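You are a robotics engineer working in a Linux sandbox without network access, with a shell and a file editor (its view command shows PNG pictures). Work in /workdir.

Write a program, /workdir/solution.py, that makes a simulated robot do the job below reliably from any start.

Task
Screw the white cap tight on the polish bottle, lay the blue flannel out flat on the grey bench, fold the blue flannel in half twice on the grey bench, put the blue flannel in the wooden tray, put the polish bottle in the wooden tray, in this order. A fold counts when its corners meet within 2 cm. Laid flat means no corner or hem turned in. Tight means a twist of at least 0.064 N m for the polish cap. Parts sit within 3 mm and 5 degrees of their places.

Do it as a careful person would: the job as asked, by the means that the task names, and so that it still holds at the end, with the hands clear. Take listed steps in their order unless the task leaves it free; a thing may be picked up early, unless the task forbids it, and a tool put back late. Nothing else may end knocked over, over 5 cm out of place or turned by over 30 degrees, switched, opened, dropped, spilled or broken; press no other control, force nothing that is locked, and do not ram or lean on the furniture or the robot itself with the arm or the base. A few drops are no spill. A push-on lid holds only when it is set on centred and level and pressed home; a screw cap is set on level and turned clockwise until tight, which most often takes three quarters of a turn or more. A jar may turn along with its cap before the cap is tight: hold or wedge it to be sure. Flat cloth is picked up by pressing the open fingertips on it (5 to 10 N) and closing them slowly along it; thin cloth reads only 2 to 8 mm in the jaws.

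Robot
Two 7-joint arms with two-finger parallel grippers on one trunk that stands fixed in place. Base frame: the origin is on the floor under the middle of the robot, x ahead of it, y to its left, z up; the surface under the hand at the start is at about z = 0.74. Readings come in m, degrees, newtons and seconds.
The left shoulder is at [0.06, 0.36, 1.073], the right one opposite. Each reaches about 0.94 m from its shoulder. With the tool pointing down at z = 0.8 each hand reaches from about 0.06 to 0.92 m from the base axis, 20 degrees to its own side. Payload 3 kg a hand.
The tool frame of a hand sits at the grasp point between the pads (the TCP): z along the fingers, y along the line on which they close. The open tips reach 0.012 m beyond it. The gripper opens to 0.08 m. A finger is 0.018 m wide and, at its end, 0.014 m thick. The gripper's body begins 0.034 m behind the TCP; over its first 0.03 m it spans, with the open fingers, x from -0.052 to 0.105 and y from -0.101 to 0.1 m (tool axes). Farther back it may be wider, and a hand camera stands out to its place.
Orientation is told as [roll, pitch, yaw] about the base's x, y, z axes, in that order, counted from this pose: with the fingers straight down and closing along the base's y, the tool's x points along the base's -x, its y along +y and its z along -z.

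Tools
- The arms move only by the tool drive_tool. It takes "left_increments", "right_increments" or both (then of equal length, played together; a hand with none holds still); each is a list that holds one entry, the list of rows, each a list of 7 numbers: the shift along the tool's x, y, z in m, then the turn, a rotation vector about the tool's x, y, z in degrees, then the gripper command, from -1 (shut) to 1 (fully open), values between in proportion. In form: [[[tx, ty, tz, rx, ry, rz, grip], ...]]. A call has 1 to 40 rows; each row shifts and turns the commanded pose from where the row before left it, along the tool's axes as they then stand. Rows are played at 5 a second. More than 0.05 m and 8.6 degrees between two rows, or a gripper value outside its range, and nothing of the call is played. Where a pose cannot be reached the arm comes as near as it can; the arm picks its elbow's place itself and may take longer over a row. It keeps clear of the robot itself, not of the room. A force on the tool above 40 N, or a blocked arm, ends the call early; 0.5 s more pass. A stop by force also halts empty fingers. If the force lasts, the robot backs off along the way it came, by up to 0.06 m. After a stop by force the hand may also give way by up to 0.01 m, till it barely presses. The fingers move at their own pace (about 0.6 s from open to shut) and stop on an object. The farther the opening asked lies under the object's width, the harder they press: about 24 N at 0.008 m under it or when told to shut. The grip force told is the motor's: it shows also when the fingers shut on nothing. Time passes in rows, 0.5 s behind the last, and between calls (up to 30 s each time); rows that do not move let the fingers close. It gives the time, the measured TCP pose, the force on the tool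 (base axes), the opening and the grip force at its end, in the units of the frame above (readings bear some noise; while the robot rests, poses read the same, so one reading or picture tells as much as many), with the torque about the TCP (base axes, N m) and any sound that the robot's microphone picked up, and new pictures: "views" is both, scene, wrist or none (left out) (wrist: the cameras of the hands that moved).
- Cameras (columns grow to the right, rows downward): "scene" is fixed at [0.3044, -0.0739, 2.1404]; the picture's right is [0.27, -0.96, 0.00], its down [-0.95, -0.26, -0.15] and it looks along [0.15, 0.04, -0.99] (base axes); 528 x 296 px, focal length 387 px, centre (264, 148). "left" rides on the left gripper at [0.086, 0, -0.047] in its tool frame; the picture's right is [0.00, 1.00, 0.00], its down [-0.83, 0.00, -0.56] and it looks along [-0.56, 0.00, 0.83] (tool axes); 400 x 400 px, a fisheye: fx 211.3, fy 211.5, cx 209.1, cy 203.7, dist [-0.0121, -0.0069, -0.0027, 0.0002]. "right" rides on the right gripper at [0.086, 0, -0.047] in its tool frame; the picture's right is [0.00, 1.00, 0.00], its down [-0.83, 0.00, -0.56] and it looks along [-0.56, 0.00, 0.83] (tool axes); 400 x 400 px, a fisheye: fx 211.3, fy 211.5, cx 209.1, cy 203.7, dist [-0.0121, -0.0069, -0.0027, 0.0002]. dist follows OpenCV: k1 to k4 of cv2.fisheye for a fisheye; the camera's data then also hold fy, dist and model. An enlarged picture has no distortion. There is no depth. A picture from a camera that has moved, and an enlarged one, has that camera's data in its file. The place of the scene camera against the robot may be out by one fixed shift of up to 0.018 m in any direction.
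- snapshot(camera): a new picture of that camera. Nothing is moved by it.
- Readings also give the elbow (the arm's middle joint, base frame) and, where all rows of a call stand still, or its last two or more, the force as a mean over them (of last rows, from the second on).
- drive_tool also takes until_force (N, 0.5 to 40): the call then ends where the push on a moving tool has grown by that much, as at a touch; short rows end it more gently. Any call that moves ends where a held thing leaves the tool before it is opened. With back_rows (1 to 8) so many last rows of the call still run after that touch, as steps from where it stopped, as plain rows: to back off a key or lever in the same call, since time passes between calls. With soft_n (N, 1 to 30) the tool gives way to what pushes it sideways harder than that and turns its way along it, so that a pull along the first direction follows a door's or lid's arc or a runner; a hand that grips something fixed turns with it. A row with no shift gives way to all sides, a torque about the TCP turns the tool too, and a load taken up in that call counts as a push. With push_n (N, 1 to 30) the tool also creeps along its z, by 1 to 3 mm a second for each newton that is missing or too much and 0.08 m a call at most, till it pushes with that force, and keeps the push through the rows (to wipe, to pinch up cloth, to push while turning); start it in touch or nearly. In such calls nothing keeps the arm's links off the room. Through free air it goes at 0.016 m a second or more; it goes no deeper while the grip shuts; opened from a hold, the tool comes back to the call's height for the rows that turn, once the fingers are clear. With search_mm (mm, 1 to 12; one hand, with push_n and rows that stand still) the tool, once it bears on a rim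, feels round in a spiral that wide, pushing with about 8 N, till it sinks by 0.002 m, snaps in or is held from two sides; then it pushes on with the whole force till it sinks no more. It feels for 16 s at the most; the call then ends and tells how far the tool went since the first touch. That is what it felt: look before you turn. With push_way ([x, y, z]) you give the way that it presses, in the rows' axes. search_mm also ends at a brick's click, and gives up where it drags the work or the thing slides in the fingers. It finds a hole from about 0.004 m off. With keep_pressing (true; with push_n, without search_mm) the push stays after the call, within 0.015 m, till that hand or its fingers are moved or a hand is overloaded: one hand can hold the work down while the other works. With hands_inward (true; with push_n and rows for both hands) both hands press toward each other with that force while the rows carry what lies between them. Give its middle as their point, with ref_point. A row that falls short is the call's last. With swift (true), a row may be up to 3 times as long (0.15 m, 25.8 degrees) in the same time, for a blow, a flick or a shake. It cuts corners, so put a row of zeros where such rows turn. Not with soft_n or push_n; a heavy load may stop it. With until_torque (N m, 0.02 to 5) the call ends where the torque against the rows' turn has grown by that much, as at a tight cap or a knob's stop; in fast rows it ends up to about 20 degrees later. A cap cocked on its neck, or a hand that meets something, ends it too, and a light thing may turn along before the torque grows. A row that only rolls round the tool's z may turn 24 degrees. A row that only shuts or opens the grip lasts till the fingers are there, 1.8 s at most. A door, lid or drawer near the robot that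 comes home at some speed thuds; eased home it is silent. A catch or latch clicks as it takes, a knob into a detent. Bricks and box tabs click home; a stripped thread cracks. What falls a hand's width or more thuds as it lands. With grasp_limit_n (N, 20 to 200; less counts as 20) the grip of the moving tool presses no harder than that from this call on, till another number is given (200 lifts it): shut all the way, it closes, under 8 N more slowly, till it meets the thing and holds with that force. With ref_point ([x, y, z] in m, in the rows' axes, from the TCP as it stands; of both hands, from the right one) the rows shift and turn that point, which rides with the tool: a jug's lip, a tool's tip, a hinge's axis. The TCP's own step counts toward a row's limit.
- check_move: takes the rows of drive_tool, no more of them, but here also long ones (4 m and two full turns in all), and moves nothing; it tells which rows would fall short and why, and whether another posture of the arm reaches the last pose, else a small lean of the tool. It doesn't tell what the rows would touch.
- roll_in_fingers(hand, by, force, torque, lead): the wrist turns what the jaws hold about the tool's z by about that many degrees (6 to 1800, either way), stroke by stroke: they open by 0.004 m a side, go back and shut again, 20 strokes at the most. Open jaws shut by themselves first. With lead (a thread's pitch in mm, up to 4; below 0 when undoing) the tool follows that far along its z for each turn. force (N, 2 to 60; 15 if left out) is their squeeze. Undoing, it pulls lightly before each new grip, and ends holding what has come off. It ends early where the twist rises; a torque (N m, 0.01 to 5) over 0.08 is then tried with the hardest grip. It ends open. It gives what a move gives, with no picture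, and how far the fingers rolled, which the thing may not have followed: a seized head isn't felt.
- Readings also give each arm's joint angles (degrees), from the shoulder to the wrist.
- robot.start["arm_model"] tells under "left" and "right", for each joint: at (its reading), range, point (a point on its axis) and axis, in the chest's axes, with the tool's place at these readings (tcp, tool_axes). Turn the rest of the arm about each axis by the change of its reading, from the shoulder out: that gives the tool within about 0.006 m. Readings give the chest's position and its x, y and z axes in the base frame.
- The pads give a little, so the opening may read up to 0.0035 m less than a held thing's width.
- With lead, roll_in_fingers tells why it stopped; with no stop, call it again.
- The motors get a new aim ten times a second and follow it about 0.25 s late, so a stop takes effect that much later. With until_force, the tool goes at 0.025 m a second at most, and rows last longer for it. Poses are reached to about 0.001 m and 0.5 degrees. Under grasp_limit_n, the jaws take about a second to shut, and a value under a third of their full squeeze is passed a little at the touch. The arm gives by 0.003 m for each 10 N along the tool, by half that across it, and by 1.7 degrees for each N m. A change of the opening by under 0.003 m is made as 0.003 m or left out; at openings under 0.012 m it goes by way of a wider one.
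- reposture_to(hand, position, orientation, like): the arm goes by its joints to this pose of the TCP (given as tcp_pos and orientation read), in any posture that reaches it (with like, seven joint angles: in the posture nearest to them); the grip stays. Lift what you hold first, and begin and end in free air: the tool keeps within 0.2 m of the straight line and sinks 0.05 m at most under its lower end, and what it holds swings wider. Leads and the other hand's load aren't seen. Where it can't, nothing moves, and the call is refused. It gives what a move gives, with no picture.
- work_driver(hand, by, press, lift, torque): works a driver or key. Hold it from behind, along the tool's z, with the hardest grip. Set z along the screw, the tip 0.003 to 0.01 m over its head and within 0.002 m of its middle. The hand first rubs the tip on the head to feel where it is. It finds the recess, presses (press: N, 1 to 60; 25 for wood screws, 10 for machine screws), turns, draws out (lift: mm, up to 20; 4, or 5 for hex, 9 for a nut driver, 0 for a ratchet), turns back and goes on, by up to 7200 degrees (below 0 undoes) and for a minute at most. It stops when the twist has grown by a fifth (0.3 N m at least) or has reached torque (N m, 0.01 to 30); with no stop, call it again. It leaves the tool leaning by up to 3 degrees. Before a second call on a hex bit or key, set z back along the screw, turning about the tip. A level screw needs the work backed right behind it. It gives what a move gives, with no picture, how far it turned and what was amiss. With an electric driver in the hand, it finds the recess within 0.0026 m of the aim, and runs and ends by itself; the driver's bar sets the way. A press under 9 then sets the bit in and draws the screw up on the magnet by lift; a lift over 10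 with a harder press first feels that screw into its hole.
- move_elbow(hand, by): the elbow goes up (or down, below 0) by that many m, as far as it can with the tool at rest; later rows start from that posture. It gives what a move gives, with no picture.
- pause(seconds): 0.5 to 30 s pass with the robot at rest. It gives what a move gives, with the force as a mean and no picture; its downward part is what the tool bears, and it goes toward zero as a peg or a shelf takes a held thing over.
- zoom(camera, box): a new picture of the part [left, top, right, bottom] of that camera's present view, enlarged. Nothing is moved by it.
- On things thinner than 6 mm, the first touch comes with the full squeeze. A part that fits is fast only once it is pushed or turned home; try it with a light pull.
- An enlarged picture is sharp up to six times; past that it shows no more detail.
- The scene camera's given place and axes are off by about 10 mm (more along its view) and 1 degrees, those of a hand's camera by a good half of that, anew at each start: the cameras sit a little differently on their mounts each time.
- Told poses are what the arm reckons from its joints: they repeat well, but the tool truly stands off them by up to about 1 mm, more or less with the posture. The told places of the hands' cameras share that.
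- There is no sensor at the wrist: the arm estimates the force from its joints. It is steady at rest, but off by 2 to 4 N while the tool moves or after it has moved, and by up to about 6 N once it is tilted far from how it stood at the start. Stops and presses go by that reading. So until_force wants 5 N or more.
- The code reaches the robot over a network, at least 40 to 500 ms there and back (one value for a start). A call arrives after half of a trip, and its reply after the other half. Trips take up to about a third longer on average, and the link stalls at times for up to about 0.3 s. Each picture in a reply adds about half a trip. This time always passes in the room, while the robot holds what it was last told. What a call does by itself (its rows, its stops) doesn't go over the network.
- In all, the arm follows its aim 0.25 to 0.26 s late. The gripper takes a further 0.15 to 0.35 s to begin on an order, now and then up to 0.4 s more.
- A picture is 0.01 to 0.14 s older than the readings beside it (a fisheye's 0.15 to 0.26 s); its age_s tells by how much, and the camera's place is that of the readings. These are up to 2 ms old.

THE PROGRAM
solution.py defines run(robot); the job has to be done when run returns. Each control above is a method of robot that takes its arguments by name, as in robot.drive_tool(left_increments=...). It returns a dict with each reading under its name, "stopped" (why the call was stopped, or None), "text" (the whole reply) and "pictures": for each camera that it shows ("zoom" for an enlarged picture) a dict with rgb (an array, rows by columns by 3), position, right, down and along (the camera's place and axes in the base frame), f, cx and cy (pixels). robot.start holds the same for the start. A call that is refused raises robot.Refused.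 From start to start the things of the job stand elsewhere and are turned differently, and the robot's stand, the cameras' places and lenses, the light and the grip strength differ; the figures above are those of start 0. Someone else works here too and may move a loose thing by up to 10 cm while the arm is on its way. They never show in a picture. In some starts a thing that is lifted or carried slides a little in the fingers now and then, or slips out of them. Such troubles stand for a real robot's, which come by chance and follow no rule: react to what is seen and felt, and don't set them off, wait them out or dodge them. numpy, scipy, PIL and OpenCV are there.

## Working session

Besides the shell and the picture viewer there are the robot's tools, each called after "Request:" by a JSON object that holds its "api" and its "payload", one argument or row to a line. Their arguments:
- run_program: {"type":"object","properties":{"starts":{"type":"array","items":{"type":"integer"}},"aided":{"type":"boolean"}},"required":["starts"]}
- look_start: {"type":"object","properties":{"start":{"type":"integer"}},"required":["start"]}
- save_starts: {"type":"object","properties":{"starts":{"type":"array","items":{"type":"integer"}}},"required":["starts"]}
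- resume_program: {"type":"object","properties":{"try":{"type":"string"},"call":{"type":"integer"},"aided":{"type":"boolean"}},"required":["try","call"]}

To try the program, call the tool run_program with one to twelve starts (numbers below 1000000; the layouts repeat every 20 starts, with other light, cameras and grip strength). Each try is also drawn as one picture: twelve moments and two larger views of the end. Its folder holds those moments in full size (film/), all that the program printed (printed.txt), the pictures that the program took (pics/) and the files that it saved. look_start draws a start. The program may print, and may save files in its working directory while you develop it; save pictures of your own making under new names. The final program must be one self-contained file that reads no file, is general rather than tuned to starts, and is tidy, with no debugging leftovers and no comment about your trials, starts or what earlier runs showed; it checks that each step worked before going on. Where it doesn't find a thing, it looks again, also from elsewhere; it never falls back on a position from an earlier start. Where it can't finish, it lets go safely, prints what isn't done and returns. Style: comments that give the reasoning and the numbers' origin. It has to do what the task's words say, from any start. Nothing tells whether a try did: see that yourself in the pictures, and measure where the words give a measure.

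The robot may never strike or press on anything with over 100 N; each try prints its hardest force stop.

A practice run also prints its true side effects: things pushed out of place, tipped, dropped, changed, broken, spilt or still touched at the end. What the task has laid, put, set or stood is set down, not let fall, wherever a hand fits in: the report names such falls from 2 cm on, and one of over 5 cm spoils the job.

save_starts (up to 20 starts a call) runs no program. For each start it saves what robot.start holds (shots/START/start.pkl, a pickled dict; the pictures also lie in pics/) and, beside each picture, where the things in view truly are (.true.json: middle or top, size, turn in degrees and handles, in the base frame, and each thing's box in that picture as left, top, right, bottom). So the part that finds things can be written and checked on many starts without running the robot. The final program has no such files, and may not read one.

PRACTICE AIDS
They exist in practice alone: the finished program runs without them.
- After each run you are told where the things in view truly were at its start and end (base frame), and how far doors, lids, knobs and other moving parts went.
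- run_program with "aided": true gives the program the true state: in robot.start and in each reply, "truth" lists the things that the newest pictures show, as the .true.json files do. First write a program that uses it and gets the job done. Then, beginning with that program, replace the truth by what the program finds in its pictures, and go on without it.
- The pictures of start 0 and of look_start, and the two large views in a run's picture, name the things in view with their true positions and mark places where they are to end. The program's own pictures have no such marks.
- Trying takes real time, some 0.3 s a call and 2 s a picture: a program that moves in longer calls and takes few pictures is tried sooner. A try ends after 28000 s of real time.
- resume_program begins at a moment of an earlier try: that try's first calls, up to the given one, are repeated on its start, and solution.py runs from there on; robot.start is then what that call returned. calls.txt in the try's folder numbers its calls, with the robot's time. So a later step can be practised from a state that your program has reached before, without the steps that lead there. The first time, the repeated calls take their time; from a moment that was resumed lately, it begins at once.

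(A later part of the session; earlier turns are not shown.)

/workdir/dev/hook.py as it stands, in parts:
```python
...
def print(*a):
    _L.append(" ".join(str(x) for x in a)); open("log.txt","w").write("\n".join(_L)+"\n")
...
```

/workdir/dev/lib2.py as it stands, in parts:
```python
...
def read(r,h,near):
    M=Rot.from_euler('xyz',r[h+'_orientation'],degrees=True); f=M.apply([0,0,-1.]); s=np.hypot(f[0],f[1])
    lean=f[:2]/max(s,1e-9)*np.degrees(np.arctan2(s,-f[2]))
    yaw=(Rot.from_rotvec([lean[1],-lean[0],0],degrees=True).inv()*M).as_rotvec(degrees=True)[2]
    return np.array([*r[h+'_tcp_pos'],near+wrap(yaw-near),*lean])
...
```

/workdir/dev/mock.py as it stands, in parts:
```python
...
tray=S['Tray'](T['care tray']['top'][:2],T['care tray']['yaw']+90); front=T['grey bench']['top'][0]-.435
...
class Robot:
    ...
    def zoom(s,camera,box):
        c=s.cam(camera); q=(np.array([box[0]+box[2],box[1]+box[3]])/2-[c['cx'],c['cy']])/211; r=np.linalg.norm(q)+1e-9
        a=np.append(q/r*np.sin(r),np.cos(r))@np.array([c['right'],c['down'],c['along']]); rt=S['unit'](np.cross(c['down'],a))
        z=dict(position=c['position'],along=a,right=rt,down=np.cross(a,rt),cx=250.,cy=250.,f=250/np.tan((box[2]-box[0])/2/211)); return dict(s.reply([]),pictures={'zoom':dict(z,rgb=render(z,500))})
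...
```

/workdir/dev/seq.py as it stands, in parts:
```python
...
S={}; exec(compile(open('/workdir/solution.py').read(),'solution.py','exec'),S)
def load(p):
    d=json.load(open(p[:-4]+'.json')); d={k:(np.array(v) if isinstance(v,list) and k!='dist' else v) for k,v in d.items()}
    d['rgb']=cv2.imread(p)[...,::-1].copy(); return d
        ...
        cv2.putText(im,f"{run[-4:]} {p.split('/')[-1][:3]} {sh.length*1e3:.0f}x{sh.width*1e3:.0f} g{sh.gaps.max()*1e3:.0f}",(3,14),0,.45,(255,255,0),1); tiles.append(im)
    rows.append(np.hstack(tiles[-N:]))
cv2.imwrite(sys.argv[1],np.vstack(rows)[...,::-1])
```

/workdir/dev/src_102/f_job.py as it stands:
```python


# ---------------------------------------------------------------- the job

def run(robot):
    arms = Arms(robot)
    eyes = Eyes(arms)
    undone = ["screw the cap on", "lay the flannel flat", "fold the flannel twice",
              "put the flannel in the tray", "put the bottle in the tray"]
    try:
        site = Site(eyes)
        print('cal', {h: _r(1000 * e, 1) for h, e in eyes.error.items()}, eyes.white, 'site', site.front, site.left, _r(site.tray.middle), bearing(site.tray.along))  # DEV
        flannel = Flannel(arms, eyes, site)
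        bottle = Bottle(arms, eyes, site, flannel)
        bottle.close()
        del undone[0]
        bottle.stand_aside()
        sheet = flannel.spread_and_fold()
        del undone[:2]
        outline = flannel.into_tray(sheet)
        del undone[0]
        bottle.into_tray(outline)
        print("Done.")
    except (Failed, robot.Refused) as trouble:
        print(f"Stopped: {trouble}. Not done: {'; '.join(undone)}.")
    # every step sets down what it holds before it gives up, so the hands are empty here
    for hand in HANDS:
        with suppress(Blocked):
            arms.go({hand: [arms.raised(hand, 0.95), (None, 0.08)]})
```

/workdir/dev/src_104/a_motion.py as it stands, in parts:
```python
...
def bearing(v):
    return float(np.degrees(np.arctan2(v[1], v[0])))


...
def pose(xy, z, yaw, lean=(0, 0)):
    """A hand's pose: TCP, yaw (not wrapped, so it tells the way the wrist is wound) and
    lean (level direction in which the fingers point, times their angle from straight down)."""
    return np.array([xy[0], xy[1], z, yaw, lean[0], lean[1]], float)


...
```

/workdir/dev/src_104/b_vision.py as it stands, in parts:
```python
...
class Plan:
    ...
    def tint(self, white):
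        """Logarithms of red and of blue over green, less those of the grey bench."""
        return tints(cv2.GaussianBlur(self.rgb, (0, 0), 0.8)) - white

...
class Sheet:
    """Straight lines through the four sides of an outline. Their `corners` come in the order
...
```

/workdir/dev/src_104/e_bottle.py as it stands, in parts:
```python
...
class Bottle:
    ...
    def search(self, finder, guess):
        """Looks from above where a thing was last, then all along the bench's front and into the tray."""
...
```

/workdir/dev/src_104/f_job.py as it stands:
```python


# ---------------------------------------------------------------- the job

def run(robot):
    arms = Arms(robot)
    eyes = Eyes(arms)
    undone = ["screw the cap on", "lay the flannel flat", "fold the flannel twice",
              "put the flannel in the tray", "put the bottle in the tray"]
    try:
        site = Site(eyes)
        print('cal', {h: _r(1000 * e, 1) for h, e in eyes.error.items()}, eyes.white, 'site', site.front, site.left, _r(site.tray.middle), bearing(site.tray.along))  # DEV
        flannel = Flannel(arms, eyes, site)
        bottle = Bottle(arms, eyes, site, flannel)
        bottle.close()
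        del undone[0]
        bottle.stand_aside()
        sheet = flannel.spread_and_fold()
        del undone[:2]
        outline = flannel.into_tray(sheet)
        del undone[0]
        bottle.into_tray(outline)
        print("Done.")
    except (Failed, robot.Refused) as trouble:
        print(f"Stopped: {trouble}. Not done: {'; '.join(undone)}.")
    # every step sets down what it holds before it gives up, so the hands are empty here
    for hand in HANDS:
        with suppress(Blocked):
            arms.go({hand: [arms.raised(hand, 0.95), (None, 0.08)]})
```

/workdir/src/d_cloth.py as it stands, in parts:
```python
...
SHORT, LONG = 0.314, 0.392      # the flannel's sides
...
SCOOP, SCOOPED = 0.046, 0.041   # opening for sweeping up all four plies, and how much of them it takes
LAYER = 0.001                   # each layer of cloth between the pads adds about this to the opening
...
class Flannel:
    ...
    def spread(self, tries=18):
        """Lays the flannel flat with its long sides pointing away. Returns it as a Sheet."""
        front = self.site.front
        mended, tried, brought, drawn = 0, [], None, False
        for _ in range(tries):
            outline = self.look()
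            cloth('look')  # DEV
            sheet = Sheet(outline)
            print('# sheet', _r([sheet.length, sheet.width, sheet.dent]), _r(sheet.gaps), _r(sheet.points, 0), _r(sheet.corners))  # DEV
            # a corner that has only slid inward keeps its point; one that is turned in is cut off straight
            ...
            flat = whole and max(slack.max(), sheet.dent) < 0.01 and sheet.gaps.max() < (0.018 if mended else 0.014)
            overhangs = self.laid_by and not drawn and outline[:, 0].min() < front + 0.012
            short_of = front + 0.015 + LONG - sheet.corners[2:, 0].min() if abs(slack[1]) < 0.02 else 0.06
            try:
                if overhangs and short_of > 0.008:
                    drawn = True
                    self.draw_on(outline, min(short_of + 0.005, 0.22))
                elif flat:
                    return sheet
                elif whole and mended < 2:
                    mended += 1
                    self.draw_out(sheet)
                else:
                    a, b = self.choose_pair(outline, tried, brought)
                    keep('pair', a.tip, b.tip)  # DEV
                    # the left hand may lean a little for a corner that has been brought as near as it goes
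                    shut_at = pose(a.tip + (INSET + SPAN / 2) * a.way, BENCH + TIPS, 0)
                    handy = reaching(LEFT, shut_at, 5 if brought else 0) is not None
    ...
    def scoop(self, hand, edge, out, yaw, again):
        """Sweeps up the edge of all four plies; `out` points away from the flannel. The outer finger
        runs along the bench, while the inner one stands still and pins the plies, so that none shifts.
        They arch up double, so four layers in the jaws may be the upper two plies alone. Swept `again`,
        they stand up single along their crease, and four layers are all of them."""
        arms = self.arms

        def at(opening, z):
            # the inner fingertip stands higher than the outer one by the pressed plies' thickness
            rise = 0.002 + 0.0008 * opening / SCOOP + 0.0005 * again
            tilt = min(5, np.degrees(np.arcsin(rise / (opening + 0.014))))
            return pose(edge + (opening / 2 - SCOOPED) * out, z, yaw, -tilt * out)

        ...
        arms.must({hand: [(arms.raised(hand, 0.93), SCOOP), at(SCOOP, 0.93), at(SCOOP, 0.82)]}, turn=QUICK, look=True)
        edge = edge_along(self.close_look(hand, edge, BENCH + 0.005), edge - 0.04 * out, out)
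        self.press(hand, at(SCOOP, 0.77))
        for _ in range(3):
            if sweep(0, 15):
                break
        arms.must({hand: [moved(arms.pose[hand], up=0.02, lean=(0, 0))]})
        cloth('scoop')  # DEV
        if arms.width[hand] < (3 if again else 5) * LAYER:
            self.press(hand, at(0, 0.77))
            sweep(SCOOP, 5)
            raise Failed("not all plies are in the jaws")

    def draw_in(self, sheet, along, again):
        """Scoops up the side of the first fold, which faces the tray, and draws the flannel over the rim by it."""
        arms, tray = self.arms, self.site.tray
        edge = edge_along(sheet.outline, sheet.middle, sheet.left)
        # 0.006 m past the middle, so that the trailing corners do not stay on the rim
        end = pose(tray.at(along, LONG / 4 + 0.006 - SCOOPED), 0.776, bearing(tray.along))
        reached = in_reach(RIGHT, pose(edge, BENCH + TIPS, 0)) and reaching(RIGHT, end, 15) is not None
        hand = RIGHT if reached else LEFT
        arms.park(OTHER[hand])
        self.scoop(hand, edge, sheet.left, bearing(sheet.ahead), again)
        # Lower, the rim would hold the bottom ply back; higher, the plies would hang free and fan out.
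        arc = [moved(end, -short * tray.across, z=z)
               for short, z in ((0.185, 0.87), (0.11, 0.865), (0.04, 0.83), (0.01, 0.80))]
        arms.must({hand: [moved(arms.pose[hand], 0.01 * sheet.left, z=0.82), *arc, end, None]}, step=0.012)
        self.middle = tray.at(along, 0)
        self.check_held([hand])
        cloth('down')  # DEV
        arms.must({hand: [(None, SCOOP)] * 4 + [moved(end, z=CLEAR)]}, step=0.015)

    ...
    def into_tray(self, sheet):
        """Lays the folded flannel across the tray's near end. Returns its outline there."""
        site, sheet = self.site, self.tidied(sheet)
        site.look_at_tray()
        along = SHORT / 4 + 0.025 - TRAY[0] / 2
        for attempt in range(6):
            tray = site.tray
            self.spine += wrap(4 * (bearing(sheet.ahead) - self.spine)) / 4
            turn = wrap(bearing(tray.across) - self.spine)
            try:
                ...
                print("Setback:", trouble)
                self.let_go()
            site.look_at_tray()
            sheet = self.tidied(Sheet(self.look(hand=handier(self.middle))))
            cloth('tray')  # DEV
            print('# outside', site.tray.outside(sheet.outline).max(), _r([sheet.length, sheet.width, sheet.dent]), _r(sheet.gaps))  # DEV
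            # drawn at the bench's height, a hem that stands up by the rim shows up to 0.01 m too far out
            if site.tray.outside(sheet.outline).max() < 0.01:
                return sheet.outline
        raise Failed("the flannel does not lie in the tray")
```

```bash
cd /workdir && python3 - <<'E'
import glob,re
for f in sorted(glob.glob('runs/09[5]*/log.txt')+glob.glob('runs/101*/log.txt')+glob.glob('runs/087*/log.txt')):
    L=open(f).read().split('\n'); out=[]; on=False
    for l in L:
        if l.startswith('# twill'): on=True; out.append('|')
        if l.startswith('S opened') or l.startswith('S fold_again'): on=False
        if on and re.match(r'\d+ (shut|gather|carry):',l):
            w=float(re.search(r' w([\d.]+)',l).group(1))
            if w<20: out.append('%s %.1f'%(l.split()[1][:1],w))
    if out: print(f[5:18],*out)
E
python3 - <<'E'
import glob,sys
sys.path.insert(0,'/workdir/dev'); from mont import mont
z=sorted(glob.glob('/workdir/runs/104_start2017/pics/*zoom.png')); print([x[-12:-9] for x in z])
E
sed -i 's/tiles\[-N:\]/tiles[:N] if N>0 else tiles[N:]/' dev/seq.py; python3 dev/seq.py dev/m.png 30 runs/104_start2017; python3 -c "
import cv2,numpy as np
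m=cv2.imread('/workdir/dev/m.png'); n=m.shape[1]//320; t=[m[:,i*320:(i+1)*320] for i in range(n)]; t+=[t[0]*0]*(-n%6)
cv2.imwrite('/workdir/dev/m.png',cv2.resize(np.vstack([np.hstack(t[i:i+6]) for i in range(0,len(t),6)]),None,fx=.8,fy=.8,interpolation=cv2.INTER_AREA))"
```

```text
095_start1040 | s 6.6 c 6.6 c 6.6 c 6.6
095_start1041 | s 8.1 c 7.9 c 7.9 c 7.9
095_start1042 | s 6.4 c 6.4 c 6.4 c 6.4
095_start1043 | s 7.4 c 7.0 c 7.0 c 7.0
095_start1045 | s 6.7 c 6.6 c 6.6 c 6.6
095_start1046 | s 7.3 c 7.2 c 7.2 c 7.2
095_start1048 | s 6.4 c 6.4 c 6.4 c 6.4
095_start1049 | s 2.8 c 2.8 c 2.8 c 2.8
095_start1050 | s 7.5 c 7.5 c 7.5 c 7.5
095_start1051 | s 7.0 c 6.8 c 6.8 c 6.8
095_start1052 | s 4.6 c 4.6 c 4.6 c 4.6
101_start1067 | s 6.5 s 6.5 c 6.5 c 6.5 c 6.5
101_start1069 | s 6.6 c 6.6 c 6.6 c 6.6
101_start1073 | s 7.8 c 7.4 c 7.4 c 7.4
101_start1074 | s 7.3 s 6.9 c 6.7 c 6.7 c 6.7
101_start1075 | s 6.7 c 6.6 c 6.6 c 6.6
101_start1076 | s 6.5 c 6.3 c 6.3 c 6.3
101_start1077 | s 6.0 c 5.9 c 5.9 c 5.9
101_start1078 | s 7.2 c 7.2 c 7.2 c 7.2
101_start1079 | s 6.7 c 6.6 c 6.6 c 6.6
['075', '115', '120', '123', '139', '140', '149', '150', '160', '162', '200', '234', '241', '277', '287', '323', '367', '401', '462', '467', '469', '482', '483', '502', '514', '526', '537']
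```

View /workdir/dev/m.png

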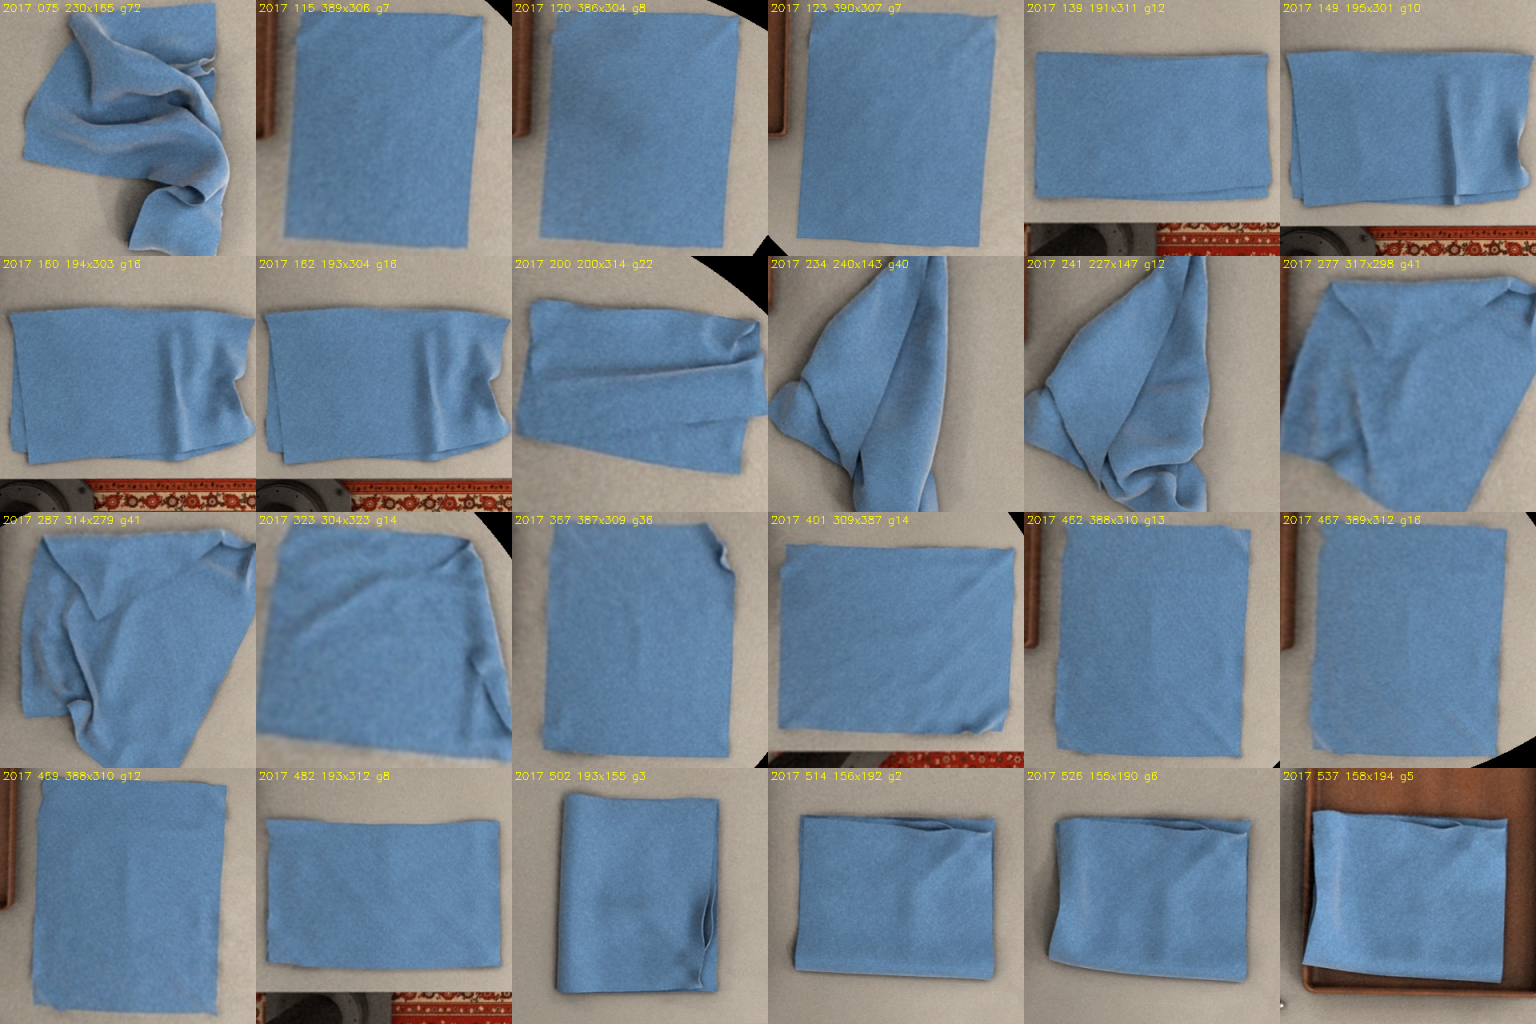

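```bash
cd /workdir && python3 - <<'E'
p='src/d_cloth.py'; s=open(p).read()
def rep(a,b):
    global s
    assert a in s,a
    s=s.replace(a,b)
rep('''        They arch up double, so four layers in the jaws may be the upper two plies alone. Swept `again`,
        they stand up single along their crease, and four layers are all of them."""''',
'''        They arch up double, so six layers in the jaws may leave out the bottom ply, which the rim would
        then hold back. Swept `again`, they stand up single along their crease, and four layers are all."""''')
rep("(3 if again else 5) * LAYER","(3 if again else 7) * LAYER")
rep('''        # 0.006 m past the middle, so that the trailing corners do not stay on the rim
        end = pose(tray.at(along, LONG / 4 + 0.006 - SCOOPED), 0.776, bearing(tray.along))
''','''        # Past the middle, so that the trailing corners do not stay on the rim. Plies that
        # stand up single in the jaws leave less of the flannel to trail.
        end = pose(tray.at(along, LONG / 4 + (0.006 if again else 0.012) - SCOOPED), 0.776, bearing(tray.along))
''')
rep('''Returns its outline there."""''','''Returns it as a Sheet."""''')
rep('''                return sheet.outline
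''','''                return sheet
''')
open(p,'w').write(s)
p='src/f_job.py'; s=open(p).read()
rep('''        outline = flannel.into_tray(sheet)
        del undone[0]
        bottle.into_tray(outline)
        print("Done.")
    except (Failed, robot.Refused) as trouble:
        print(f"Stopped: {trouble}. Not done: {'; '.join(undone)}.")
''','''        sheet = flannel.into_tray(sheet)
        del undone[0]
        if sheet.gaps[1:3].max() > 0.012:       # a ply that lags by over 0.02 m leaves this gap at the hems' corner
            undone.append("keep the flannel's corners together")
        bottle.into_tray(sheet.outline)
        del undone[0]
    except (Failed, robot.Refused) as trouble:
        print("Stopped:", trouble)
    print("Not done: " + "; ".join(undone) if undone else "Done.")
''')
open(p,'w').write(s)
E
sh dev/final.sh
cat > dev/hem.py <<'E'
import sys,glob,json,numpy as np,cv2
exec(open('dev/seq.py').read().split('rows=[]')[0])
for run in sorted(sum([glob.glob(g) for g in sys.argv[1:]],[])):
    p=sorted(glob.glob(run+'/pics/*zoom*.png'))[-1]
    d=load(p); hh,ww=d['rgb'].shape[:2]; a=d['along']+d['right']*(ww/2-d['cx'])/d['f']+d['down']*(hh/2-d['cy'])/d['f']; mid=d['position'][:2]+a[:2]*(0.742-d['position'][2])/a[2]
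    plan=S['Plan']([d],mid,0.25,below=5); t=plan.tint(0)[plan.seen]; g=t[(t[:,1]-t[:,0]<0.25)&(t[:,1]-t[:,0]>-0.25)]
    sh=S['Sheet'](S['flannel_outline'](plan,np.median(g,0))); print(run[-4:],np.round(sh.gaps*1e3),round(sh.width*1e3),round(sh.dent*1e3))
E
(timeout 200 python3 dev/mock.py 1067 > /tmp/mock_1067.txt 2>&1 &  python3 dev/hem.py 'runs/102_*' 'runs/104_*'; wait; tail -3 /tmp/mock_1067.txt)
```

```text
unused run
2000 [8. 2. 7. 8.] 198 3
2001 [4. 6. 4. 6.] 201 3
2002 [2. 3. 2. 3.] 201 1
2003 [6. 4. 4. 5.] 196 1
2004 [ 2.  4.  3. 11.] 197 6
2005 [4. 8. 2. 5.] 194 4
2006 [2. 5. 3. 5.] 187 2
2007 [5. 4. 4. 6.] 199 3
2008 [3. 0. 3. 2.] 205 1
2009 [ 3.  5.  6. 10.] 197 3
2010 [4. 1. 3. 5.] 204 4
2011 [5. 5. 3. 4.] 198 1
2012 [4. 2. 3. 2.] 202 1
2013 [ 0.  5.  4. 13.] 195 3
2014 [4. 4. 4. 2.] 201 2
2015 [ 8. 17.  3.  2.] 213 2
2016 [2. 1. 4. 5.] 193 4
2017 [4. 3. 1. 0.] 196 2
2018 [4. 4. 5. 4.] 203 1
2019 [2. 3. 4. 1.] 202 2
2020 [3. 2. 3. 2.] 200 1
2021 [3. 3. 4. 3.] 203 1
2022 [5. 5. 3. 3.] 205 1
2023 [ 6. 16.  6.  3.] 204 3
Done.
1067 t=416
```

```bash
cd /workdir; ls -la solution.py; python3 -m py_compile solution.py && echo ok; wc -l solution.py
```

```text
-rw-r--r-- 1 agent agent 100065 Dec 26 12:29 solution.py
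ok
1897 solution.py
```

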